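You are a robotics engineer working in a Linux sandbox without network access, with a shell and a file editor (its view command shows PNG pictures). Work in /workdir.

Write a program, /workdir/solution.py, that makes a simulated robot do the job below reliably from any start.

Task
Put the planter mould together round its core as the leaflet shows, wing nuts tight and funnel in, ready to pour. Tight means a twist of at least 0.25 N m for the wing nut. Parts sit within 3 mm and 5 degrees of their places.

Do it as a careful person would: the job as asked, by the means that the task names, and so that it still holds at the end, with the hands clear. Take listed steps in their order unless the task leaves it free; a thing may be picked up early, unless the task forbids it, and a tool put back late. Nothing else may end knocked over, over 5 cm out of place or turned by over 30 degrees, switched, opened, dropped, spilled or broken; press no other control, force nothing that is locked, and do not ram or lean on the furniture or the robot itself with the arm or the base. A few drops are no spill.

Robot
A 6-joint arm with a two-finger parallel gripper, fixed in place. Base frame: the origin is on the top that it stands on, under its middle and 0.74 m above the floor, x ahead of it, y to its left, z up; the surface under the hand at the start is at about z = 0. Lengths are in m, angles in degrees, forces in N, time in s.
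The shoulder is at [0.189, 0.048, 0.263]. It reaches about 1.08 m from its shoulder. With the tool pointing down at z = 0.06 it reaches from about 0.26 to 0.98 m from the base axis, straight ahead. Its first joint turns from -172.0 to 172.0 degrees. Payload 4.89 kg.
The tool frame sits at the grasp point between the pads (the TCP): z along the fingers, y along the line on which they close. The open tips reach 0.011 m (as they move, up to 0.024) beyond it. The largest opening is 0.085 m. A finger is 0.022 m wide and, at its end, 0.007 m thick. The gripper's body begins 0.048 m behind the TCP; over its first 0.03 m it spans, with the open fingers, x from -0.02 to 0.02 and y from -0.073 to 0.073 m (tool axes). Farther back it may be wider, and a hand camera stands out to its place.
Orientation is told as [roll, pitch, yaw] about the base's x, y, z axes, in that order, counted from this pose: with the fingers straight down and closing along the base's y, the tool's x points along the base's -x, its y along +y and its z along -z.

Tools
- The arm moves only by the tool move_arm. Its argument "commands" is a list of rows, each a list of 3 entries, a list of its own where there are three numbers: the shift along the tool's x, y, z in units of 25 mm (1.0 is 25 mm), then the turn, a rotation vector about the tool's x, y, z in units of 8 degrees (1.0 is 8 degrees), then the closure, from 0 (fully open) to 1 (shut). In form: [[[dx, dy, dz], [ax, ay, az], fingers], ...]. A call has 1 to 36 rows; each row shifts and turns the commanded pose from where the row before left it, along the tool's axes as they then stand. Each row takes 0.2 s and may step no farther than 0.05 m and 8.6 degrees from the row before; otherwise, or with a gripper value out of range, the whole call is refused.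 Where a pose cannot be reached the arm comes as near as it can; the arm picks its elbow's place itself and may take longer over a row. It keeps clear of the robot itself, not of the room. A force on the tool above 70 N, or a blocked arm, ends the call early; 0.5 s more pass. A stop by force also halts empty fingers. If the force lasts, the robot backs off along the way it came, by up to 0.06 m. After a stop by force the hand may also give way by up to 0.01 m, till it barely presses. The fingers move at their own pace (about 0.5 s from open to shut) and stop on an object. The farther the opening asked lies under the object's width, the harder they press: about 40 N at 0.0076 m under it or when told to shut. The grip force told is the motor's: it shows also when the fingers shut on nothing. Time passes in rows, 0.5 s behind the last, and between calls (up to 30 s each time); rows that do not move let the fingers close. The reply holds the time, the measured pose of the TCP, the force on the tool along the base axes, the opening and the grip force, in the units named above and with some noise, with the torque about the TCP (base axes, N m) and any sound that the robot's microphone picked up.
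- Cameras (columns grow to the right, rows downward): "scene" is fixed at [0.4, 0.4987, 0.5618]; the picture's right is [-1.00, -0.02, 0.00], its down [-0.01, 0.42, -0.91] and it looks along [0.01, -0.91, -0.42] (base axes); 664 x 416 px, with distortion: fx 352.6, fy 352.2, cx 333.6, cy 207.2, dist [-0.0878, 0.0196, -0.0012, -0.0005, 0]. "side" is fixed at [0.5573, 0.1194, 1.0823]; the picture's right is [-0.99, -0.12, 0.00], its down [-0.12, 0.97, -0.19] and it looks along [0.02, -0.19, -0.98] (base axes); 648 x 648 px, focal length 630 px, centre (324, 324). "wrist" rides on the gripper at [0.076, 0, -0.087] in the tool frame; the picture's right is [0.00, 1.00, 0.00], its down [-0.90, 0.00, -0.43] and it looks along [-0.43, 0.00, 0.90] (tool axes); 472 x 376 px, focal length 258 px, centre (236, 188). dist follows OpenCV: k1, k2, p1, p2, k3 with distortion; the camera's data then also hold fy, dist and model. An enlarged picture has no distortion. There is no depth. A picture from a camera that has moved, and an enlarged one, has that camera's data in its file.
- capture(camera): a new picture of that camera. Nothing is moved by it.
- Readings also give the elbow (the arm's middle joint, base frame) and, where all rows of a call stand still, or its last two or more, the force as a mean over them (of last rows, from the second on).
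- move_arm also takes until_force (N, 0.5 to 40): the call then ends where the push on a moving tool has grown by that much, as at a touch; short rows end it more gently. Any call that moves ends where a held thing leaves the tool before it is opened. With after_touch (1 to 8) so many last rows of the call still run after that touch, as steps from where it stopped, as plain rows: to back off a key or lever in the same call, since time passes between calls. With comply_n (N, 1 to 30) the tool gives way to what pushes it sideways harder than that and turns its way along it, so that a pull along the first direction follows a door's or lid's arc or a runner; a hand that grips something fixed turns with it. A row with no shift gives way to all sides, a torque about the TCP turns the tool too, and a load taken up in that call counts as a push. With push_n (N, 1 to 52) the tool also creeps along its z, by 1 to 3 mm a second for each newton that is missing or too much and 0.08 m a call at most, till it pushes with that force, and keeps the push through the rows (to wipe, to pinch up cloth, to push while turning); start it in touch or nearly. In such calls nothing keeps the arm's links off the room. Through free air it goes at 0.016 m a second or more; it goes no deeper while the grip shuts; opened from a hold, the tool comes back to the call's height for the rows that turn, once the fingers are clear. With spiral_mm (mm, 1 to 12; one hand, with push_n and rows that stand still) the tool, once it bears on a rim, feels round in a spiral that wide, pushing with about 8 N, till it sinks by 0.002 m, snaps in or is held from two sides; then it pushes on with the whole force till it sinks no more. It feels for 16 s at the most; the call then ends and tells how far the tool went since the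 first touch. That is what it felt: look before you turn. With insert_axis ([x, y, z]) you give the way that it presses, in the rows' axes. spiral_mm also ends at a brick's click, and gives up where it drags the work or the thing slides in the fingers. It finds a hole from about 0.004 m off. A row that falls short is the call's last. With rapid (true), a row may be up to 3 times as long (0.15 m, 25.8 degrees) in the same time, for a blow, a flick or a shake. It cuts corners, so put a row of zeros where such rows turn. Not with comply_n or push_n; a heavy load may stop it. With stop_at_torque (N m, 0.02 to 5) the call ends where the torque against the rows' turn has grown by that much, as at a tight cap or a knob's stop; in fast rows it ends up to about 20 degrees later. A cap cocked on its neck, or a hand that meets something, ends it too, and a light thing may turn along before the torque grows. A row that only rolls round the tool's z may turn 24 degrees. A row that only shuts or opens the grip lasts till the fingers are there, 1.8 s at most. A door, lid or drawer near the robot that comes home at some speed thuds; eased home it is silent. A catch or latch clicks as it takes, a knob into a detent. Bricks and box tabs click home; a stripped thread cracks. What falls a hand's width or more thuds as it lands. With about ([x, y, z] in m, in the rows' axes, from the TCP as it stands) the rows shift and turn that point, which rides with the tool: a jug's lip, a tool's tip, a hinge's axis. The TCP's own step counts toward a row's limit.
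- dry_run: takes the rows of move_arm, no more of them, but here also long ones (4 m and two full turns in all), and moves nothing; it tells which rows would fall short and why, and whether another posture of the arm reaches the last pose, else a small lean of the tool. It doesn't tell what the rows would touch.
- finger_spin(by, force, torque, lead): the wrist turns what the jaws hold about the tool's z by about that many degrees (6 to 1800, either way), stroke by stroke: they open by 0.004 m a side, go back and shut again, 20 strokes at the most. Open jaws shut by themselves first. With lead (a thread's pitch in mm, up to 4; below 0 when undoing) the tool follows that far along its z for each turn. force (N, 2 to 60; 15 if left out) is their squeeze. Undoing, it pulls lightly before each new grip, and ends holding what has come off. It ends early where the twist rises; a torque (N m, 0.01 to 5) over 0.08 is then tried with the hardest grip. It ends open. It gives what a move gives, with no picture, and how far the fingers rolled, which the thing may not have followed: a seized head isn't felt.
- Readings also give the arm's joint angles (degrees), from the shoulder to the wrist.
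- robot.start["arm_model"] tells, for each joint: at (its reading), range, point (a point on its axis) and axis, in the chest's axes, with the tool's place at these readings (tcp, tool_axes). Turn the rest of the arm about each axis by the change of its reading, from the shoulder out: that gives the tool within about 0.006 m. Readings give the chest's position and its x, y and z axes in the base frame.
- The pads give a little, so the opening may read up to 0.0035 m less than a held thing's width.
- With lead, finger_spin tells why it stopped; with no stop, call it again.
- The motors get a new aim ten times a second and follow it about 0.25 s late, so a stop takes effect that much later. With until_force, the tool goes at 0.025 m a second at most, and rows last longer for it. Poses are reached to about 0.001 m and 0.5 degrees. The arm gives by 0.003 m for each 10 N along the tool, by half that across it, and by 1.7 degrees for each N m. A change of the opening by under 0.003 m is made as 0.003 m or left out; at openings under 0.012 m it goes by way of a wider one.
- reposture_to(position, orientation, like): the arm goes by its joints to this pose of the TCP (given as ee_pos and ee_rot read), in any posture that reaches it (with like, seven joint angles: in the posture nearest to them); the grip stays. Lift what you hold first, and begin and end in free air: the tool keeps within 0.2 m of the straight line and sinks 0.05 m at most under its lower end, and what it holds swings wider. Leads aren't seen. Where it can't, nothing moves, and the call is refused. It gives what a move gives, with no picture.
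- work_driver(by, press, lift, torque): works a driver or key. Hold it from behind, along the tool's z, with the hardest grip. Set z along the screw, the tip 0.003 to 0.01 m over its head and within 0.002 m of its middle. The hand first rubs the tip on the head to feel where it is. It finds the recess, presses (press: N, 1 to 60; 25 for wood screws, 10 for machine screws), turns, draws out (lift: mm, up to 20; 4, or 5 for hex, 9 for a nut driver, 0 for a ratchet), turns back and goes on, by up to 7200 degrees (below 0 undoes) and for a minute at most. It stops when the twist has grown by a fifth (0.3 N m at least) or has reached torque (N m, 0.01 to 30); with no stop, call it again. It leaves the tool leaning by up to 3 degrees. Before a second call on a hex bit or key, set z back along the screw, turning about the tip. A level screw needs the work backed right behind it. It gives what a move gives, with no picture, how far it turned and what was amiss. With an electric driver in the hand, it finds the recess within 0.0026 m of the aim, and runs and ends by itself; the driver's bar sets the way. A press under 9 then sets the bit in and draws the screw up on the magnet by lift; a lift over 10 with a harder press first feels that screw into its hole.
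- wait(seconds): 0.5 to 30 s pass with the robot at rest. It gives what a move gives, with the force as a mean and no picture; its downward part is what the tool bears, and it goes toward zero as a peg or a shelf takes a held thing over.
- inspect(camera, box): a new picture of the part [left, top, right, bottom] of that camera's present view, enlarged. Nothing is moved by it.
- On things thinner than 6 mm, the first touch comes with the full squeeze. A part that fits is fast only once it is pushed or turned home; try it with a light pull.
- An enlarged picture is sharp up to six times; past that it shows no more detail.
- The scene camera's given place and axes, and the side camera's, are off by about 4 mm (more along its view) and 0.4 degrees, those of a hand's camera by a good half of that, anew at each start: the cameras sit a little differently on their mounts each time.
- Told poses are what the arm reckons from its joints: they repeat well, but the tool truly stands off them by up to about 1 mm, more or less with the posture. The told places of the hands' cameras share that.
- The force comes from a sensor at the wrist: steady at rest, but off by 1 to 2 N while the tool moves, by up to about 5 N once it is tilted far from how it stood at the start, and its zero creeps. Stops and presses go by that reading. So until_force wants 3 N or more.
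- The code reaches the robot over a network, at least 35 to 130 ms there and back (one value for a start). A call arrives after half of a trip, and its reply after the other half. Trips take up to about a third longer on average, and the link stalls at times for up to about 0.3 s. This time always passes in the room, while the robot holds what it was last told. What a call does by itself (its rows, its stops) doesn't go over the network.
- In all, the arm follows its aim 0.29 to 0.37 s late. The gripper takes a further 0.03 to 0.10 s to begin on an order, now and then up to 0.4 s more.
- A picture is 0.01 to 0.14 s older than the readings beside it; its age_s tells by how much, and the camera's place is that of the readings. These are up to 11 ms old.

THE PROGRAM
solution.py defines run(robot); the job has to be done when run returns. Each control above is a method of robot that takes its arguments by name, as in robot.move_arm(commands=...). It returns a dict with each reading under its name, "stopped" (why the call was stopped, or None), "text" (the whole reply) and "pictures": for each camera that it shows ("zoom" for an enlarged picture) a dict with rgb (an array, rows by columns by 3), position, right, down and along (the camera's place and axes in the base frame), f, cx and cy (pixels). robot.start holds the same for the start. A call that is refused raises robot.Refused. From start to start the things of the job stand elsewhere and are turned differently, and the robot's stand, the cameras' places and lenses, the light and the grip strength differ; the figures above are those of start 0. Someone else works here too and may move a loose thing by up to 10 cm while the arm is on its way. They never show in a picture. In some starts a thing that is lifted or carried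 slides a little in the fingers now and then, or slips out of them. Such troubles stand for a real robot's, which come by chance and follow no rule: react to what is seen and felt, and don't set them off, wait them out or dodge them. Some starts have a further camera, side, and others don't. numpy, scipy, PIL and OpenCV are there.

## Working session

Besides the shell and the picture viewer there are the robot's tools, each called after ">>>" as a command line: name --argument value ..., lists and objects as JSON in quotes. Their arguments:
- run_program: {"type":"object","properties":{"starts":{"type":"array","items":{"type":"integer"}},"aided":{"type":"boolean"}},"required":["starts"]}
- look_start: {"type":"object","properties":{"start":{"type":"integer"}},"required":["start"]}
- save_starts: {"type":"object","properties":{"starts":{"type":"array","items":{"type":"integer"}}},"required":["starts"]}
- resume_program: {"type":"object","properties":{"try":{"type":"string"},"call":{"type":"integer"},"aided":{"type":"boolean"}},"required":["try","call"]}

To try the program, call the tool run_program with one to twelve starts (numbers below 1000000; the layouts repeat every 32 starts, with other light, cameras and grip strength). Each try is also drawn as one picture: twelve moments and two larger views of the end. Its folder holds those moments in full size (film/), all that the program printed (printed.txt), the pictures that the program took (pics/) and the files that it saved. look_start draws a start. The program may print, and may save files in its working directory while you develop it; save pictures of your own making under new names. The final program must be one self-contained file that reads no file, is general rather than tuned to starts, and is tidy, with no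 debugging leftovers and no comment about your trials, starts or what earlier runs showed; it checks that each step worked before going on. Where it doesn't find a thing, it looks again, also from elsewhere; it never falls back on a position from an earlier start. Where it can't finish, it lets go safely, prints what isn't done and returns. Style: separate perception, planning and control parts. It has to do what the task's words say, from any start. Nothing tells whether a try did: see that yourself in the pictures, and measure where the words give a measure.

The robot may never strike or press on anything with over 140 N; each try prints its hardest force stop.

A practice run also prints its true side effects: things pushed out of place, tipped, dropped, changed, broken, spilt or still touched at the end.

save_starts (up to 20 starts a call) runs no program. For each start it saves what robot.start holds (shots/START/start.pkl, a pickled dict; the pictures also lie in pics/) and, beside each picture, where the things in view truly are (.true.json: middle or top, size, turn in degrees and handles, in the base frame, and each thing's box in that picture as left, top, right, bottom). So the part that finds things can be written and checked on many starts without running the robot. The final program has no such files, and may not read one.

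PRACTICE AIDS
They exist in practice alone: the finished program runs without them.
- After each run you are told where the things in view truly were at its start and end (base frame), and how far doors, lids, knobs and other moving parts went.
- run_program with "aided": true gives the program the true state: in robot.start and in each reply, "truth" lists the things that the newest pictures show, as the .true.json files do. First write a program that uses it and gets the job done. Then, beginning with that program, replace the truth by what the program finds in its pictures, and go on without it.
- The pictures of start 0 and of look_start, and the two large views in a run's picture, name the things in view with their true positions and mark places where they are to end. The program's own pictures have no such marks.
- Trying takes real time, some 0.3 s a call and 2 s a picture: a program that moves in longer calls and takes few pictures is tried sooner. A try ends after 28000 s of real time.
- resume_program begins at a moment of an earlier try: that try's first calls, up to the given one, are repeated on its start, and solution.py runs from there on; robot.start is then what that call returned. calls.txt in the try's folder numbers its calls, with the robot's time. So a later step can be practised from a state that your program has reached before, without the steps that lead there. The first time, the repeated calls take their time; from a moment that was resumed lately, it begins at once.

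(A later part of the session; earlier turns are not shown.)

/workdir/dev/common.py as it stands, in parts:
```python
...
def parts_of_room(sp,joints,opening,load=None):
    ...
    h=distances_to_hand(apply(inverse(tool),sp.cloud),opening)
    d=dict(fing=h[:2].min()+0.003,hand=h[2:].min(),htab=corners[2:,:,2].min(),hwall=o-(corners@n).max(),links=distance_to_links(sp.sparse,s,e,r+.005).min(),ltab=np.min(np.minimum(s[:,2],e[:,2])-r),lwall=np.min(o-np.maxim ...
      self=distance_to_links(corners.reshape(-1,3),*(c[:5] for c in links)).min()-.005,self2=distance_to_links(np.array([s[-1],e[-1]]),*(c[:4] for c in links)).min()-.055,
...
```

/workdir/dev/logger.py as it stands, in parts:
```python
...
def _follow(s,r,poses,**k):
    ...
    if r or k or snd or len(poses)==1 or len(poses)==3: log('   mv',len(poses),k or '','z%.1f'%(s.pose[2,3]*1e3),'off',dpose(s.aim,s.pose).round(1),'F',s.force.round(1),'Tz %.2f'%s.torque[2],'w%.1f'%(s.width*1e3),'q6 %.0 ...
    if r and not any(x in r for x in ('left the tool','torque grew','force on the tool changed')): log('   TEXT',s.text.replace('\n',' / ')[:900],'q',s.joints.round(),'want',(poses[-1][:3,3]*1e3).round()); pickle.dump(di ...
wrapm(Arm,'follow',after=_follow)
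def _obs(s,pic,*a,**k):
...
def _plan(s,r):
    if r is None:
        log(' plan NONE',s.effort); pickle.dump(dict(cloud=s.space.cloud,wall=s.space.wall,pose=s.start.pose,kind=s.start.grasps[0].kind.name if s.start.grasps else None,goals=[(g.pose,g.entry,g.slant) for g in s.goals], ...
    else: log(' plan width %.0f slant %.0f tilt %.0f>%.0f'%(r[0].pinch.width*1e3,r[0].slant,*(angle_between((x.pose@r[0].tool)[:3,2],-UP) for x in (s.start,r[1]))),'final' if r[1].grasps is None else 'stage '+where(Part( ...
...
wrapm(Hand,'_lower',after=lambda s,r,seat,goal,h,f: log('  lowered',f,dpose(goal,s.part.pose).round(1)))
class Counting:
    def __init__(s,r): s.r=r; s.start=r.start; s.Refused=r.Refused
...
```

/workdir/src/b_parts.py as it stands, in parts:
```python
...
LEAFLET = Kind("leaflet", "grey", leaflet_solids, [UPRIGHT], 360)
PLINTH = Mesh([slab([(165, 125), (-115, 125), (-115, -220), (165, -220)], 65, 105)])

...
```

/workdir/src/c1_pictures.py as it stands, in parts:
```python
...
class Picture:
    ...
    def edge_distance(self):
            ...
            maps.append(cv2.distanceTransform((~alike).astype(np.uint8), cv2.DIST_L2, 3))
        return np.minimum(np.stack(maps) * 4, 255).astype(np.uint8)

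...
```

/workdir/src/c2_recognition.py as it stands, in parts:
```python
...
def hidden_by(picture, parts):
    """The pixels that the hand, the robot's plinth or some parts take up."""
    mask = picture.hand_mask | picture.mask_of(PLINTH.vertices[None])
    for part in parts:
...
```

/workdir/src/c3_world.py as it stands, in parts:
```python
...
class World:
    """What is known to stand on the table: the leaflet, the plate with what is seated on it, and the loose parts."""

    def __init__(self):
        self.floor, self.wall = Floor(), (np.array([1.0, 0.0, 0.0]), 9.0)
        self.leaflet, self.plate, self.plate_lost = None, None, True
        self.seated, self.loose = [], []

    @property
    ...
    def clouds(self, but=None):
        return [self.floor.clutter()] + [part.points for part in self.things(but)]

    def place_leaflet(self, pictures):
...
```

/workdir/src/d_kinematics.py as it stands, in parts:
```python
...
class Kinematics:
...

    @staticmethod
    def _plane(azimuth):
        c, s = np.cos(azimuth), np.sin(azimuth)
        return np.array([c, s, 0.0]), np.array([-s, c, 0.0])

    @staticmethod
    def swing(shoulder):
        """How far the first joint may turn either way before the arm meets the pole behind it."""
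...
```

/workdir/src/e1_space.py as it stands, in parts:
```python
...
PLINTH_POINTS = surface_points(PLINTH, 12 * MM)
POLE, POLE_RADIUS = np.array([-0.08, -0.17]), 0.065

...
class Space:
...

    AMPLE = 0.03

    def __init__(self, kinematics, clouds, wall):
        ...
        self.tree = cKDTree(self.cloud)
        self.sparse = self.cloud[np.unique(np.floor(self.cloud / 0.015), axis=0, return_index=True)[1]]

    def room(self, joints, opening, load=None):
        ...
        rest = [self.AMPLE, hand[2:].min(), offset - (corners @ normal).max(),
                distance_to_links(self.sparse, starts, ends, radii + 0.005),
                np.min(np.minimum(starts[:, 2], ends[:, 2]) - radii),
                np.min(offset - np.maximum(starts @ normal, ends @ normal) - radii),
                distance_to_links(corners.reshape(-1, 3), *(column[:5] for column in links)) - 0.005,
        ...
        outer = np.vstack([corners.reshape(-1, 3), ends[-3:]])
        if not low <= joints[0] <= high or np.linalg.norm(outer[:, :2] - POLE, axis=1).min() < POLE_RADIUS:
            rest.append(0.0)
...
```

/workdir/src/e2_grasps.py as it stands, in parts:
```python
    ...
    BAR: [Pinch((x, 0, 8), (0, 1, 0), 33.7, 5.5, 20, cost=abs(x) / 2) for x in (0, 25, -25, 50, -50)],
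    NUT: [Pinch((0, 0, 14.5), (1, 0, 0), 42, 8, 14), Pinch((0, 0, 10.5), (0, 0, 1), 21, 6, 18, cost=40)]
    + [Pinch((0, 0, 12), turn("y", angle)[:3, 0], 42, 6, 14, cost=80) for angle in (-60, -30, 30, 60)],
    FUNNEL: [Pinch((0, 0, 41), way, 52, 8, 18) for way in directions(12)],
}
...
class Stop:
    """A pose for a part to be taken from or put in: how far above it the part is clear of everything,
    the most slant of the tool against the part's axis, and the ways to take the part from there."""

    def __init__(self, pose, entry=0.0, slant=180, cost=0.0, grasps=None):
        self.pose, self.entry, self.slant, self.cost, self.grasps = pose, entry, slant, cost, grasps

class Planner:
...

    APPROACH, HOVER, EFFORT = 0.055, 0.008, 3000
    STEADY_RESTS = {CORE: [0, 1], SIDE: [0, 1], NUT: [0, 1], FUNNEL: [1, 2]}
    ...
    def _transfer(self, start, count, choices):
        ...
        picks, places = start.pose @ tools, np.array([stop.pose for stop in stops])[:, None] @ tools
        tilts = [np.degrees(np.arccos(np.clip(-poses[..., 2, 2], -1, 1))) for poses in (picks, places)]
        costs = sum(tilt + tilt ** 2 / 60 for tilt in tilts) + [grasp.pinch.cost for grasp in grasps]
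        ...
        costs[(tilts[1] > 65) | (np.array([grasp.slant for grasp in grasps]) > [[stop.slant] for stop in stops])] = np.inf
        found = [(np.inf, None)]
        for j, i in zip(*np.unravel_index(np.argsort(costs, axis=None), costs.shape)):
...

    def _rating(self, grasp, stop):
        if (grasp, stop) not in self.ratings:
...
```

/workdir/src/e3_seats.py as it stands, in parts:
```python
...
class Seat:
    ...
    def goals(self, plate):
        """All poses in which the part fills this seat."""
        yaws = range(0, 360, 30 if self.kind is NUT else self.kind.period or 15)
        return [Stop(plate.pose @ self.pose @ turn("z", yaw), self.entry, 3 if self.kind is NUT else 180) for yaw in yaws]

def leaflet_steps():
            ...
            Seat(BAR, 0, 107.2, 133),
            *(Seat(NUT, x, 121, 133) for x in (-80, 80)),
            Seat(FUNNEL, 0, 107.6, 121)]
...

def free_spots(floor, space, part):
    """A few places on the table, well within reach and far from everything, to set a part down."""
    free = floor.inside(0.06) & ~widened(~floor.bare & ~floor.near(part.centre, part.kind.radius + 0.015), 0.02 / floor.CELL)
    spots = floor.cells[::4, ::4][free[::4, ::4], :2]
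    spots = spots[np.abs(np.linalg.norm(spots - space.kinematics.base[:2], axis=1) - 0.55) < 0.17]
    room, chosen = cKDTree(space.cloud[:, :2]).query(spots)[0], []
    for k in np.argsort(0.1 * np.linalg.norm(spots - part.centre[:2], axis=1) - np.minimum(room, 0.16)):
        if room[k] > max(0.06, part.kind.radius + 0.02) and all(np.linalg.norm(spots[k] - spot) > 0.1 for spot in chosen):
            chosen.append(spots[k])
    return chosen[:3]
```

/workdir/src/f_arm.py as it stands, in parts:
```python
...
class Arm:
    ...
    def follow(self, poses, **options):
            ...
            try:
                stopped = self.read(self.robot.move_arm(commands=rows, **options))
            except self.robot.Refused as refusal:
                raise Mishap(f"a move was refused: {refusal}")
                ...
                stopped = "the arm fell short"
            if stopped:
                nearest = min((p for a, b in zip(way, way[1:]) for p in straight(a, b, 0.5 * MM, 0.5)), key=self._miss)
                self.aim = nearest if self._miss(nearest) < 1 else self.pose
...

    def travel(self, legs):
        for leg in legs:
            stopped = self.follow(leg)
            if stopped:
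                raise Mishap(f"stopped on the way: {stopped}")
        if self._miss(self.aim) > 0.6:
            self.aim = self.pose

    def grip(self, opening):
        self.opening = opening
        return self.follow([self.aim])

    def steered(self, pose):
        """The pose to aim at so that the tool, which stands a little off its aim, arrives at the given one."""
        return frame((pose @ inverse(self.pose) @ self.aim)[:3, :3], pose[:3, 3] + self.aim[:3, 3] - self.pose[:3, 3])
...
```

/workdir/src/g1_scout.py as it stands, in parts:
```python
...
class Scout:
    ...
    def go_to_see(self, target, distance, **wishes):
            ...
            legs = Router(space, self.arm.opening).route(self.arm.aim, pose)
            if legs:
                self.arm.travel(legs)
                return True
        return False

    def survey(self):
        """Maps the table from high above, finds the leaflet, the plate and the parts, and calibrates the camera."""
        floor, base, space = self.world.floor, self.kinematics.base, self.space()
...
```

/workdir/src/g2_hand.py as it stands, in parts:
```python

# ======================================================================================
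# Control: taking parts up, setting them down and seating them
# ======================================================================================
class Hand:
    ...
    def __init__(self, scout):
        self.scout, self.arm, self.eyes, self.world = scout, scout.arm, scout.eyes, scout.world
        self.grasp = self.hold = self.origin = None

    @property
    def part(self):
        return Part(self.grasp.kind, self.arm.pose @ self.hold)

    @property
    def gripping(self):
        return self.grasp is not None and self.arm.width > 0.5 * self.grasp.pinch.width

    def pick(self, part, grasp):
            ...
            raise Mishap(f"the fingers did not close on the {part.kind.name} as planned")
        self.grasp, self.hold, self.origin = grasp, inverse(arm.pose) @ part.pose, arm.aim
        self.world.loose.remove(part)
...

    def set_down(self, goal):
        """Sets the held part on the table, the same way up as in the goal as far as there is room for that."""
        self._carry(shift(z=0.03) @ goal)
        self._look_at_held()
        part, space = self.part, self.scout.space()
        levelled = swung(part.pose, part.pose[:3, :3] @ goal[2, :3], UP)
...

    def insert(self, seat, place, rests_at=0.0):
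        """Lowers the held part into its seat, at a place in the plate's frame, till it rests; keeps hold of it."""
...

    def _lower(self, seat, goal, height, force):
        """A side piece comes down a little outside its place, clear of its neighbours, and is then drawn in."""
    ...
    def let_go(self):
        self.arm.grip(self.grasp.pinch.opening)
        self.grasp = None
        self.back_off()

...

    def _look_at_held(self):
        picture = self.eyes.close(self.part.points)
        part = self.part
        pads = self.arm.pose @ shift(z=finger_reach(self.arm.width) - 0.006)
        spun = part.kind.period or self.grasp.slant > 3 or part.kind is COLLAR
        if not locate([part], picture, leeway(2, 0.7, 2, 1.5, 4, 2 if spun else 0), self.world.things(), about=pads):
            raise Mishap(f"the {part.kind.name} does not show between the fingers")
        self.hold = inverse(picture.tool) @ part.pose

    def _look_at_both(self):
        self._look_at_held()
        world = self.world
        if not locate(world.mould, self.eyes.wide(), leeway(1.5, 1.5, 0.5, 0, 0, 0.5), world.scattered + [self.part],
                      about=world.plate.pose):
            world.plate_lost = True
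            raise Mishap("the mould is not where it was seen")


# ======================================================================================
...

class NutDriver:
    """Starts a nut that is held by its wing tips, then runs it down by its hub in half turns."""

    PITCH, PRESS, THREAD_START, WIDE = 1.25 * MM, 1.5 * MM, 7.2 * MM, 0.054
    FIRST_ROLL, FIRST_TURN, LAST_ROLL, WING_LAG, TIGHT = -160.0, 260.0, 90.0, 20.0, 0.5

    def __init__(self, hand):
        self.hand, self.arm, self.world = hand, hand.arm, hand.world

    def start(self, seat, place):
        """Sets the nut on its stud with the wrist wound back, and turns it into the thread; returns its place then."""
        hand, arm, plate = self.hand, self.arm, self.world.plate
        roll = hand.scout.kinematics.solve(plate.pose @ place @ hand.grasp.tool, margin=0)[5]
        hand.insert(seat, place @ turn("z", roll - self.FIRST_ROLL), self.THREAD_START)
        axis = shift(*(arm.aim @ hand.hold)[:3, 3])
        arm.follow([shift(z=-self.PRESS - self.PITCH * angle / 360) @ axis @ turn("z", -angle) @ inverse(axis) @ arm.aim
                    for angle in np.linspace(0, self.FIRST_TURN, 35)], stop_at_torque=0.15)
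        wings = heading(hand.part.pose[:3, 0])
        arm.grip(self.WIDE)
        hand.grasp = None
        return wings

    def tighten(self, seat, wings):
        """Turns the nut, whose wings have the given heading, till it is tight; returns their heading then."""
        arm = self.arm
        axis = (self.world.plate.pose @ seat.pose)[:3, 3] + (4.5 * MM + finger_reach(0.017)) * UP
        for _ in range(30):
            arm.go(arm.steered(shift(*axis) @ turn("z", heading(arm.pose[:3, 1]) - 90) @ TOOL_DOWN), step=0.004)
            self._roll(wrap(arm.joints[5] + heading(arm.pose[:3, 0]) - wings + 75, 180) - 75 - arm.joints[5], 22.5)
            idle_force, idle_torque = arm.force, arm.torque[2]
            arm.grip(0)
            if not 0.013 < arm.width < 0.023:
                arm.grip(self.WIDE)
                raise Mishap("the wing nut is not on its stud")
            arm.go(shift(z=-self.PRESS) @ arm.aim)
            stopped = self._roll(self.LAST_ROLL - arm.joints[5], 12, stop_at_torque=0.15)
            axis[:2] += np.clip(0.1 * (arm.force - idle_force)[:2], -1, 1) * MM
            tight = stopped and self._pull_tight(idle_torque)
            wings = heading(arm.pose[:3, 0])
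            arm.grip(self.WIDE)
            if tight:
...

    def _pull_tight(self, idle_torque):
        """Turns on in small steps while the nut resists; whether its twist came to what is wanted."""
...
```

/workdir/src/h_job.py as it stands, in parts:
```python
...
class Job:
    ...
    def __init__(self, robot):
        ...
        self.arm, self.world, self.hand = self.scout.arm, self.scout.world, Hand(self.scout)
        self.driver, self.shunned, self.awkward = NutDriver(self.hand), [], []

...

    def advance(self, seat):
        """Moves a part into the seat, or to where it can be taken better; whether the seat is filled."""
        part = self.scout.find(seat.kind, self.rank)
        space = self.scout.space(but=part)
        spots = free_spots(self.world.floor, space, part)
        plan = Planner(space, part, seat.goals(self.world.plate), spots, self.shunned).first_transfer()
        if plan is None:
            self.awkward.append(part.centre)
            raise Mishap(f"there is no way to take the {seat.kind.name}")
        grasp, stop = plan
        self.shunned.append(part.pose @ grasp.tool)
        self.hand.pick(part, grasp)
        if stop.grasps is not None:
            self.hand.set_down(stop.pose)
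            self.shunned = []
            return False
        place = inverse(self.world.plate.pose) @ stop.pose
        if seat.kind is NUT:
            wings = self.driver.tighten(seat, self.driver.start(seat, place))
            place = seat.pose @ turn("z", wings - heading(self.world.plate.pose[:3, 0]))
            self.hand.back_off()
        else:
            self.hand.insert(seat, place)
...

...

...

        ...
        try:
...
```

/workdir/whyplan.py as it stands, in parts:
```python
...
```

```bash
cd /workdir && cat > ed.py <<'EOF'
def sub(f,a,b):
    f=f if '/' in f else __import__('glob').glob(f'/workdir/src/{f}*.py')[0]
    s=open(f).read(); assert s.count(a)==1,(f,s.count(a),a); open(f,'w').write(s.replace(a,b))
def between(f,a,b,new):
    f=f if '/' in f else __import__('glob').glob(f'/workdir/src/{f}*.py')[0]
    s=open(f).read(); i=s.index(a); j=s.index(b,i) if b else len(s); open(f,'w').write(s[:i]+new+s[j:])
EOF
python3 - <<'EOF'
from ed import *
sub('b_','[(165, 125), (-115, 125), (-115, -220), (165, -220)], 65, 105)','[(152, 133), (-115, 133), (-115, -217), (152, -217)], 66, 103)')
sub('c1','return np.minimum(np.stack(maps) * 4, 255).astype(np.uint8)','return (4 * np.minimum(np.stack(maps), 63)).astype(np.uint8)')
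sub('c2','picture.mask_of(PLINTH.vertices[None])','widened(picture.mask_of(PLINTH.vertices[None]), 4)')
# space
sub('e1','''distance_to_links(self.sparse, starts, ends, radii + 0.005),
                np.min(np.minimum(starts[:, 2], ends[:, 2]) - radii),
                np.min(offset - np.maximum(starts @ normal, ends @ normal) - radii),''','''distance_to_links(self.sparse, starts, ends, radii + self.ELBOW_ROOM),
                distance_to_links(PLINTH_POINTS, starts, ends, radii + 0.003),
                distance_to_links(POLE[None], starts[2:3] * (1, 1, 0), ends[2:3] * (1, 1, 0), 0.09),
                np.min(np.minimum(starts[:, 2], ends[:, 2]) - radii) - 0.01,
                np.min(offset - np.maximum(starts @ normal, ends @ normal) - radii) - 0.01,''')
sub('e1','POLE, POLE_RADIUS = np.array([-0.08, -0.17]), 0.065','POLE, POLE_RADIUS = np.array([-0.08, -0.17, 0.0]), 0.065')
sub('e1','np.linalg.norm(outer[:, :2] - POLE, axis=1)','np.linalg.norm((outer - POLE)[:, :2], axis=1)')
sub('e1','    AMPLE = 0.03\n','    AMPLE, ELBOW_ROOM = 0.03, 0.02\n')
sub('e1','''        self.sparse = self.cloud[np.unique(np.floor(self.cloud / 0.015), axis=0, return_index=True)[1]]''','''        things = np.vstack(clouds + [np.array([[9.0, 0.0, 0.0]])])
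        self.sparse = things[np.unique(np.floor(things / 0.015), axis=0, return_index=True)[1]]''')
# grasps
sub('e2','''    NUT: [Pinch((0, 0, 14.5), (1, 0, 0), 42, 8, 14), Pinch((0, 0, 10.5), (0, 0, 1), 21, 6, 18, cost=40)]
    + [Pinch((0, 0, 12), turn("y", angle)[:3, 0], 42, 6, 14, cost=80) for angle in (-60, -30, 30, 60)],
''','''    NUT: [Pinch((0, 0, 14.5), turn("y", angle)[:3, 0], 42, 8, 14, cost=4 * abs(angle)) for angle in (0, -12, 12)],
''')
sub('e2','''    the most slant of the tool against the part's axis, and the ways to take the part from there."""

    def __init__(self, pose, entry=0.0, slant=180, cost=0.0, grasps=None):
        self.pose, self.entry, self.slant, self.cost, self.grasps = pose, entry, slant, cost, grasps''','''    how far the tool may be tilted there, and the ways to take the part from there."""

    def __init__(self, pose, entry=0.0, tilt=65, cost=0.0, grasps=None):
        self.pose, self.entry, self.tilt, self.cost, self.grasps = pose, entry, tilt, cost, grasps''')
between('e2','        tilts = [np.degrees(np.arccos','        found = [(np.inf, None)]','''        costs = self._awkwardness(picks, start.tilt) + self._awkwardness(places, np.array([[stop.tilt] for stop in stops]))
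        costs += [grasp.pinch.cost for grasp in grasps] + np.array([[stop.cost] for stop in stops])
        costs += np.random.default_rng(0).random(costs.shape)
        for tool in self.shunned:
            costs += [60 * (gap(pick, tool)[1] < 20) for pick in picks]
''')
sub('e2','''    def _rating(self, grasp, stop):''','''    @staticmethod
    def _awkwardness(tools, most_tilt):
        """The cost of tool poses for being tilted, the more so with the camera on the lower side."""
        share = np.degrees(np.arccos(np.clip(-tools[..., 2, 2], -1, 1))) / most_tilt
        return np.where(share > 1, np.inf, 65 * share * (1 + share) + 40 * np.maximum(-tools[..., 2, 0], 0) ** 2)

    def _rating(self, grasp, stop):''')
sub('e2','APPROACH, HOVER, EFFORT = 0.055, 0.008, 3000','APPROACH, HOVER, EFFORT = 0.055, 0.008, 6000')
sub('e3','''        yaws = range(0, 360, 30 if self.kind is NUT else self.kind.period or 15)
        return [Stop(plate.pose @ self.pose @ turn("z", yaw), self.entry, 3 if self.kind is NUT else 180) for yaw in yaws]''','''        step, tilt = (15, 110) if self.kind is NUT else (self.kind.period or 15, 65)
        return [Stop(plate.pose @ self.pose @ turn("z", yaw), self.entry, tilt) for yaw in range(0, 360, step)]''')
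sub('e3','Seat(NUT, x, 121, 133)','Seat(NUT, x, 128.2, 133)')
between('e3','def free_spots',None,'''def free_spots(floor, space, part):
    """A few places on the table to set a part down: far from everything, and open to the hand from many sides."""
    free = floor.inside(0.06) & ~widened(~floor.bare & ~floor.near(part.centre, part.kind.radius + 0.015), 0.02 / floor.CELL)
    spots, base, (normal, offset) = floor.cells[::8, ::8][free[::8, ::8]], space.kinematics.base, space.wall
    spots = spots[np.abs(np.linalg.norm((spots - base)[:, :2], axis=1) - 0.55) < 0.2]
    room = np.minimum(cKDTree(space.cloud[:, :2]).query(spots[:, :2])[0], offset - spots @ normal)
    rated, chosen = [], []
    for spot, free_round in zip(spots, room):
        above = shift(*spot[:2], 0.07) @ turn("z", heading(spot - base))
        if free_round > max(0.055, part.kind.radius + 0.02) and space.admits(above @ TOOL_DOWN, 0.05, 0.015):
            sides = sum(space.admits(above @ turn(axis, lean) @ TOOL_DOWN, 0.05, 0.015) for axis in "xy" for lean in (-45, 45))
            rated.append((min(free_round, 0.14) + 0.02 * sides - 0.08 * np.linalg.norm(spot - part.centre), spot[:2]))
    for _, spot in sorted(rated, key=lambda entry: -entry[0]):
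        if all(np.linalg.norm(spot - other) > 0.1 for other in chosen):
            chosen.append(spot)
    return chosen[:4]
''')
# arm
between('f_','            try:\n                stopped = self.read','            if stopped:\n                nearest','''            try:
                reply = self.robot.move_arm(commands=rows, **options)
            except self.robot.Refused as refusal:
                raise Mishap(f"a move was refused: {refusal}")
            stopped = self.read(reply)
            if not stopped and ("out of reach" in reply["text"] or self._miss(way[-1]) > 8):
                stopped = "the arm fell short"
''')
between('f_','    def travel(self, legs):','    def grip(','''    def travel(self, legs):
        for leg in legs:
            self._take_stock()
            stopped = self.follow(straight(self.aim, leg[0], 0.049, 8.5) + leg[1:])
            if stopped:
                raise Mishap(f"stopped on the way: {stopped}")
        self._take_stock()

    def _take_stock(self):
        """Rows add up on the commanded pose, so a free arm that stands well off its aim has had another aim."""
        if max(np.divide(gap(self.pose, self.aim), (1.6 * MM, 0.75))) > 1:
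            self.aim = self.pose

''')
sub('g1','''            if legs:
                self.arm.travel(legs)
                return True
''','''            if legs:
                try:
                    self.arm.travel(legs)
                    return True
                except Mishap as mishap:
                    print(f"Looking from elsewhere: {mishap}.")
''')
EOF
cat > t_plan.py <<'EOF'
exec(open('dev/load.py').read())
from collections import Counter
def true_floor(parts,clouds,wall,K):
    fl=Floor(); pts=np.array([p.centre[:2] for p in parts],np.float32); hull=cv2.convexHull(pts)[:,0]
    fl.outline=hull; ins=widened(fl.inside(0),0.1/fl.CELL); fl.outline=cv2.convexHull(fl.cells[ins,:2].astype(np.float32))[:,0]; fl.bare=ins; return fl
for s in (map(int,sys.argv[1:]) if sys.argv[1:] else range(32)):
    K=Kinematics(start(s)); parts,clouds,wall=true_world(things(s)); fl=true_floor(parts,clouds,wall,K)
    plate=[p for p in parts if p.kind is PLATE][0]; out=[]; t0=time.time(); placed=[]
    for seat in leaflet_steps():
            c=[p for p in parts if p.kind is seat.kind and p not in placed]
            if not c: out.append('none'); continue
            txt=''; part=c[0]
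            for n in range(4):
                sp=Space(K,clouds+[p.points for p in parts if p is not part],wall); spots=free_spots(fl,sp,part)
                t1=time.time(); pl=Planner(sp,part,seat.goals(plate),spots); r=pl.first_transfer()
                if time.time()-t1>6: txt+='slow%.0f '%(time.time()-t1)
                if r is None:
                    txt+='FAIL(%s q%d sh%d spots%d) %s %s'%((part.centre[:2]*1e3).round(),pl.effort,len(pl.shunned),len(spots),dict(Counter(why(sp,g,pl.start) for g in pl.start.grasps)),dict(Counter(why(sp,g,o) for g in grasps_of(part.kind,part.kind.rests[0]) for o in pl.goals))); part.pose=seat.goals(plate)[0].pose; break
                g,goal=r; a=part.pose@g.tool; b=goal.pose@g.tool
                ta,tb=angle_between(a[:3,2],-UP),angle_between(b[:3,2],-UP)
                if goal.grasps is not None or ta>(31 if seat.kind is NUT else 21) or g.pinch.cost>30 or b[2,0]<-.3: txt+='%.0f>%.0f%s%s%s '%(ta,tb,'*'*(g.pinch.cost>30),'v'*int(b[2,0]<-.3),'s'*(goal.grasps is not None))
                part.pose=goal.pose
                if goal.grasps is None: break
            placed.append(part)
            if txt: out.append(seat.kind.name[:4]+':'+txt)
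    print(s,'%.0fs'%(time.time()-t0),'|'.join(out),flush=True)
EOF
sed -i 's/radii+.005/r+.02/; s/links=distance_to_links(sp.sparse,s,e,r+.005).min()/links=distance_to_links(sp.sparse,s,e,r+.02).min(),plinth=distance_to_links(PLINTH_POINTS,s,e,r+.003)/' dev/common.py; cat plan_all.sh; time bash plan_all.sh
```

```text
(timeout 280 python3 t_plan.py $(seq 0 2 31) > o1.txt & timeout 280 python3 t_plan.py $(seq 1 2 31) > o2.txt; wait); sort -n o1.txt o2.txt | awk 'NF>2' | tr -d "'"; cat o1.txt o2.txt | wc -l
0 5s side:30>30s 
1 8s side:0>0s 
2 6s side:0>0s 
3 7s side:5>5s 
4 10s side:5>5s |wing:24>73v 
5 12s wing:slow7 
6 12s wing:slow6 46>51 |funn:40>23v 
7 6s side:10>10s |wing:30>67v 
8 5s side:10>10s |wing:6>91*v 
9 5s side:5>5s 
10 6s core:30>30 
11 7s side:0>0s |wing:50>48*v 
12 11s core:35>35 |wing:slow7 18>79v 
13 6s core:25>25 
14 6s core:30>30 |wing:4>101* 
17 6s side:15>15s |side:0>0s 
18 9s foot:FAIL([ 186. -194.] q68 sh0 spots0) {table: 24, self0: 3, fits: 21, ik0: 123, plinth0: 7, hand0: 12, links0: 5, ik3: 1, ok: 4} {table: 32, hand0: 356, links0: 280, plinth0: 28, ik0: 32, ok: 72}
19 6s wing:26>71v 
22 5s side:20>20s |funn:25>25 
23 7s side:10>10s |wing:0>97* 
24 5s side:15>15s 
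25 6s side:0>0s |funn:40>23v 
26 23s foot:15>15s |wing:slow18 4>101v |wing:20>20s 
27 6s wing:28>69v 
30 5s side:5>5s |wing:12>85*v 
31 6s wing:24>73v 
32
real	2m3.844s
user	3m49.544s
sys	0m0.304s
```

```bash
cd /workdir && python3 - <<'EOF'
from ed import *
# world
sub('c3','''        self.seated, self.loose = [], []
''','''        self.seated, self.loose, self.on_trial = [], [], None
''')
sub('c3','''    """What is known to stand on the table: the leaflet, the plate with what is seated on it, and the loose parts."""
''','''    """What is known to stand on the table: the leaflet, the plate with what is seated on it, and the loose parts.

    A part that has been put into the mould is on trial till it has been seen to sit right; both are (kind, place).
    """
''')
sub('c3','''    @property
    def scattered(self):
        return [part for part in (self.leaflet, *self.loose) if part is not None]
''','''    @property
    def newest(self):
        return self.on_trial and Part(self.on_trial[0], self.plate.pose @ self.on_trial[1])

    @property
    def scattered(self):
        return [part for part in (self.leaflet, *self.loose) if part is not None]
''')
sub('c3','''        return [self.floor.clutter()] + [part.points for part in self.things(but)]
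''','''        return [self.floor.clutter()] + [part.points for part in (*self.things(but), self.newest) if part]

    def locate_mould(self, picture, in_front):
        spread = leeway(1.5, 1.5, 0.5, 0, 0, 0.5)
        self.plate_lost = not locate(self.mould, picture, spread, self.scattered + [in_front], about=self.plate.pose)
        return not self.plate_lost
''')
# hand
between('g2','    def set_down(self, goal):','        part, space = self.part','''    def set_down(self, goal):
        """Sets the held part on the table, the same way up as in the goal as far as there is room for that."""
        self._carry(shift(z=0.03) @ goal)
        self._look_at_held()
''')
between('g2','    def insert(self','    def _lower(','''    def insert(self, seat, place):
        """Lowers the held part into its seat, at a place in the plate's frame, till it rests; keeps hold of it."""
        low = seat.entry + Planner.HOVER
        if self.OVER_STUDS - place[2, 3] > low + 0.025:
            self._carry(shift(z=self.OVER_STUDS - place[2, 3]) @ self.world.plate.pose @ place)
            self._look_at_both()
        for force in (8, 15, 25):
            self._carry(shift(z=low) @ self.world.plate.pose @ place)
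            self._look_at_both()
            goal = self.world.plate.pose @ place
            if not self.scout.space().admits(goal @ inverse(self.hold), self.grasp.pinch.width + 0.008, 0.5 * MM):
                raise Mishap(f"the {seat.kind.name} has slid too far in the fingers")
            self._lower(seat, goal, low, min(force, 8) if seat.kind is NUT else force)
            if self.part.pose[2, 3] - goal[2, 3] < (2.5 if seat.kind is NUT else 1.5) * MM:
                return
            self._move(self._aim_for(shift(z=low) @ goal), step=0.008)
        raise Mishap(f"the {seat.kind.name} does not go into its place")

''')
between('g2','    def _look_at_held(self):','# ======================================================================================\n# Control: screwing','''    def _look_at_held(self):
        """Finds how the part sits in the fingers; whether it shows there."""
        picture = self.eyes.close(self.part.points)
        part = self.part
        pads = self.arm.pose @ shift(z=finger_reach(self.arm.width) - 0.006)
        spun = part.kind.period or self.grasp.slant > 3 or part.kind is COLLAR
        shows = locate([part], picture, leeway(2, 0.7, 2, 1.5, 4, 2 if spun else 0), self.world.things(), about=pads)
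        self.hold = inverse(picture.tool) @ part.pose
        return shows

    def _look_at_both(self):
        if not self._look_at_held():
            raise Mishap(f"the {self.grasp.kind.name} does not show between the fingers")
        if not self.world.locate_mould(self.eyes.wide(), self.part):
            raise Mishap("the mould is not where it was seen")


''')
between('g2','class NutDriver:','    def _pull_tight(','''class NutDriver:
    """Takes a nut that sits on its stud by the hub, and runs it down in half turns."""

    THREAD, PRESS, HOVER, WIDE = 7.2 * MM, 1.5 * MM, 0.04, 0.054
    LAST_ROLL, TIGHT = 90.0, 0.5

    def __init__(self, scout):
        self.scout, self.arm, self.eyes, self.world = scout, scout.arm, scout.eyes, scout.world

    def screw_down(self, seat):
        """Returns the place of the tight nut."""
        wings = heading((self.world.plate.pose @ self._look(seat))[:3, 0])
        self._tighten(seat, wings)
        place = self._look(seat)
        if seat.pose[2, 3] - place[2, 3] < self.THREAD - 3 * MM:
            raise Mishap("the wing nut is stiff before it is down")
        return seat.pose @ shift(z=-self.THREAD) @ turn("z", heading(place[:3, 0]))

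    def _tool(self, seat, wings):
        """The pose in which the pads take the hub, with their tips just above the clamp bar."""
        place = (self.world.plate.pose @ seat.pose)[:3, 3] + (4.5 * MM + finger_reach(0.017) - self.THREAD) * UP
        return shift(*place) @ turn("z", wings) @ TOOL_DOWN

    def _look(self, seat):
        """The nut's place on its stud, as it shows from above."""
        world = self.world
        self.arm.opening = self.WIDE
        for roll in (0, 70, -70):
            outward = heading(self._tool(seat, 0)[:3, 3] - self.scout.kinematics.base)
            self.scout.travel(shift(z=self.HOVER) @ self._tool(seat, outward + roll), self.WIDE)
            if not world.locate_mould(self.eyes.wide(), world.newest):
                raise Mishap("the mould is not where it was seen")
            middle = world.plate.pose @ seat.pose @ shift(z=-self.THREAD / 2)
            nuts = [Part(NUT, middle @ turn("z", yaw)) for yaw in range(0, 180, 30)]
            picture = self.eyes.close(np.vstack([nut.points for nut in nuts]))
            fit = max((Fit([nut], [picture], leeway(0.6, 0.6, 3, 2, 2, 10), world.things()) for nut in nuts),
                      key=lambda fit: fit.score)
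            if fit.score > 0.5:
                world.on_trial = (NUT, inverse(world.plate.pose) @ fit.poses[0])
                return world.on_trial[1]
        world.on_trial = None
        raise Mishap("the wing nut is not on its stud")

    def _tighten(self, seat, wings):
        """Turns the nut, whose wings have the given heading, till it is tight."""
        arm = self.arm
        tool = self._tool(seat, heading(arm.pose[:3, 1]) - 90)
        arm.go(arm.steered(shift(z=self.HOVER) @ tool))
        if arm.go(arm.steered(tool), step=0.005, until_force=8):
            raise Mishap("the hand met something on its way to the wing nut")
        axis = arm.steered(tool)[:3, 3]
        for _ in range(30):
            arm.go(frame(arm.aim[:3, :3], axis), step=0.004)
            self._roll(wrap(arm.joints[5] + heading(arm.pose[:3, 0]) - wings + 75, 180) - 75 - arm.joints[5], 22.5)
            idle_force, idle_torque = arm.force, arm.torque[2]
            arm.grip(0)
            if not 0.013 < arm.width < 0.023:
                arm.grip(self.WIDE)
                raise Mishap("the fingers did not close on the wing nut's hub")
            arm.go(shift(z=-self.PRESS) @ arm.aim)
            stopped = self._roll(self.LAST_ROLL - arm.joints[5], 12, stop_at_torque=0.15)
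            axis[:2] += np.clip(0.1 * (arm.force - idle_force)[:2], -1, 1) * MM
            tight = stopped and self._pull_tight(idle_torque)
            wings = heading(arm.pose[:3, 0])
            arm.grip(self.WIDE)
            if tight:
                return
        raise Mishap("the wing nut does not come tight")

''')
# job
sub('h_','NutDriver(self.hand)','NutDriver(self.scout)')
between('h_','    def advance(self, seat):','    def stand_clear','''    def advance(self, seat):
        """Brings a part a step nearer to the seat; whether the seat is filled."""
        world = self.world
        if not world.on_trial:
            self.fetch(seat)
        if not world.on_trial:
            return False
        self.scout.search(lambda: not world.plate_lost, "the plate")
        world.seated.append((seat.kind, self.driver.screw_down(seat) if seat.kind is NUT else self.confirm()))
        world.on_trial = None
        return True

    def fetch(self, seat):
        """Puts a part into the seat, or down where it can be taken better."""
        world, hand = self.world, self.hand
        part = self.scout.find(seat.kind, self.rank)
        space = self.scout.space(but=part)
        plan = Planner(space, part, seat.goals(world.plate), free_spots(world.floor, space, part), self.shunned).first_transfer()
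        if plan is None:
            self.awkward.append(part.centre)
            raise Mishap(f"there is no way to take the {seat.kind.name}")
        grasp, stop = plan
        self.shunned.append(part.pose @ grasp.tool)
        hand.pick(part, grasp)
        if stop.grasps is not None:
            hand.set_down(stop.pose)
            self.shunned = []
            return
        place = inverse(world.plate.pose) @ stop.pose
        try:
            hand.insert(seat, place)
            hand.let_go()
        finally:
            if not hand.gripping and np.linalg.norm((hand.part.pose - stop.pose)[:2, 3]) < 0.03:
                world.on_trial = (seat.kind, place)

    def rank(self, part):
        troubles = sum(np.linalg.norm(part.centre - place) < 0.03 for place in self.awkward)
        return troubles + np.linalg.norm(part.centre - self.arm.pose[:3, 3])

    def confirm(self):
        """Returns the place of the part on trial if it sits there; one that sits askew counts as loose again."""
        world, scout = self.world, self.scout
        for view in range(3):
            if view:
                scout.go_to_see(world.newest.centre, 0.2, used=scout.used_views)
                if not world.locate_mould(scout.eyes.wide(), world.newest):
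                    raise Mishap("the mould is not where it was seen")
            scout.used_views.append(apply(self.arm.pose, scout.eyes.mount[:3, 3]))
            part, goal = world.newest, world.newest
            spread = leeway(1.5, 1.5, 1.5, 1.5, 1.5, 2 if part.kind.period else 0)
            shows = locate([part], scout.eyes.close(part.points), spread, world.things())
            if shows and np.linalg.norm(part.centre - goal.centre) < 2.5 * MM and gap(part.pose, goal.pose)[1] < 4:
                return world.on_trial[1]
        world.on_trial = None
        world.loose.append(part)
        raise Mishap(f"the {part.kind.name} does not sit in its place")

    def recover(self):
        hand = self.hand
        if hand.gripping:
            hand.put_back()
        if hand.holding and not self.world.on_trial:
            self.world.loose.append(Part(hand.part.kind, hand.part.kind.lying(0, *hand.part.centre[:2], 0)))
        hand.holding = False
        if self.arm.pose[2, 3] < 0.2:
            hand.back_off()

''')
sub('g2','''        self.grasp = self.hold = self.origin = None
''','''        self.holding, self.grasp, self.hold, self.origin = False, None, None, None
''')
sub('g2','return self.grasp is not None and self.arm.width','return self.holding and self.arm.width')
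sub('g2','self.grasp, self.hold, self.origin = grasp, inverse(arm.pose) @ part.pose, arm.aim','self.holding, self.grasp, self.hold, self.origin = True, grasp, inverse(arm.pose) @ part.pose, arm.aim')
sub('g2','''        self.grasp = None
        self.back_off()''','''        self.holding = False
        self.back_off()''')
sub('h_','''        try:
            hand.insert(seat, place)
            hand.let_go()
        finally:
            if not hand.gripping and np.linalg.norm((hand.part.pose - stop.pose)[:2, 3]) < 0.03:
                world.on_trial = (seat.kind, place)
''','''        try:
            hand.insert(seat, place)
        except Mishap:
            if not hand.gripping and np.linalg.norm((hand.part.pose - stop.pose)[:2, 3]) < 0.03:
                world.on_trial = (seat.kind, place)
            raise
        hand.let_go()
        world.on_trial = (seat.kind, place)
''')
sub('dev/logger.py',"""    if r and not any(""","""    if (r or s._miss(s.aim)>2) and not any(""")
sub('dev/logger.py',"""x in r for x in""","""x in (r or '') for x in""")
sub('dev/logger.py',"""(g.pose,g.entry,g.slant)""","""(g.pose,g.entry,g.tilt)""")
sub('dev/logger.py',"""class Counting:""","""def _nutlook(s,r,seat):
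    f=max(FITS[-6:],key=lambda f:f.score); log('  nut',snap('nut',f.pictures[0],[Part(NUT,f.poses[0])],s.world.things()),sorted(round(f.score,2) for f in FITS[-6:])[::-2].__repr__().replace('np.float64',''),dpose(seat.pose,r@turn('z',-heading(r[:3,0]))).round(1))
wrapm(NutDriver,'_look',after=_nutlook)
wrapm(NutDriver,'_pull_tight',after=lambda s,r,idle: log('  TIGHT',r,'%.2f'%(s.arm.torque[2]-idle)))
class Counting:""")
sub('dev/logger.py',"""s.text.replace('\\n',' / ')[:900]""","""' / '.join(l for l in s.text.split('\\n') if not l.startswith(('time','ee_','ft_','torque','width','grip_','joint','chest','elbow')))[:400]""")
sub('/workdir/whyplan.py',"for o in pl.goals if g.slant<=o.slant","for o in pl.goals")
EOF
python3 build.py dev/logger.py; sed -n '/def pick/,/def insert/p' src/g2_hand.py
```

```text
2085 lines
    def pick(self, part, grasp):
        arm, planned = self.arm, part.pose
        arm.opening = grasp.pinch.opening
        self.scout.travel(backed_off(part.pose @ grasp.tool, Planner.APPROACH), arm.opening)
        if not locate([part], self.eyes.close(part.points), on_table(2.5, 3, part), self.world.things(but=part)):
            raise Mishap(f"the {part.kind.name} is not where it was seen")
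        if max(np.divide(gap(planned, part.pose), (0.006, 10))) > 1:
            raise Mishap(f"the {part.kind.name} lies otherwise than planned for")
        tool = part.pose @ grasp.tool
        if arm.go(backed_off(tool, 0.045), backed_off(tool, 0.02), step=0.005, until_force=8) or arm.go(
                arm.steered(tool), step=0.004, until_force=8):
            raise Mishap(f"the hand met something on its way to the {part.kind.name}")
        arm.grip(0)
        if abs(arm.width - grasp.pinch.width) > 4 * MM:
            arm.grip(grasp.pinch.opening)
            raise Mishap(f"the fingers did not close on the {part.kind.name} as planned")
        self.holding, self.grasp, self.hold, self.origin = True, grasp, inverse(arm.pose) @ part.pose, arm.aim
        self.world.loose.remove(part)
        self._move(shift(z=0.025) @ arm.aim, step=0.008)

    def set_down(self, goal):
        """Sets the held part on the table, the same way up as in the goal as far as there is room for that."""
        self._carry(shift(z=0.03) @ goal)
        self._look_at_held()
        part, space = self.part, self.scout.space()
        levelled = swung(part.pose, part.pose[:3, :3] @ goal[2, :3], UP)
        for pose in straight(part.pose, levelled, degrees=3)[::-1] + [part.pose]:
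            pose = shift(z=-apply(pose, part.kind.points)[:, 2].min()) @ pose
            if space.admits(shift(z=2.5 * MM) @ pose @ inverse(self.hold), self.grasp.pinch.opening, 2 * MM):
                break
        self._steer(shift(z=0.01) @ pose)
        self._move(self._aim_for(shift(z=-3 * MM) @ pose), step=0.002, until_force=5)
        if self.part.points[:, 2].min() > 5 * MM:
            raise Mishap(f"the {part.kind.name} met something above the table")
        self.world.loose.append(self.part)
        self.let_go()

    def insert(self, seat, place):
```

```bash
cd /workdir; ls; wc -l src/*
```

```text
P.pkl
P2.pkl
P3.pkl
build.py
ctx.sh
dev
ed.py
geo
lg.sh
m_scene0.png
m_scene1.png
m_side0.png
m_side1.png
mont.py
o1.txt
o2.txt
pics
plan_all.sh
runs
shots
solution.py
src
start0
t.py
t2.py
t_list.py
t_plan.py
truthlib.py
v.png
v1.png
v2.png
whyplan.py
  169 src/a_geometry.py
  152 src/b_parts.py
  285 src/c1_pictures.py
   96 src/c2_recognition.py
  216 src/c3_world.py
   81 src/d_kinematics.py
  149 src/e1_space.py
  176 src/e2_grasps.py
   72 src/e3_seats.py
  120 src/f_arm.py
  117 src/g1_scout.py
  232 src/g2_hand.py
  124 src/h_job.py
 1989 total
```

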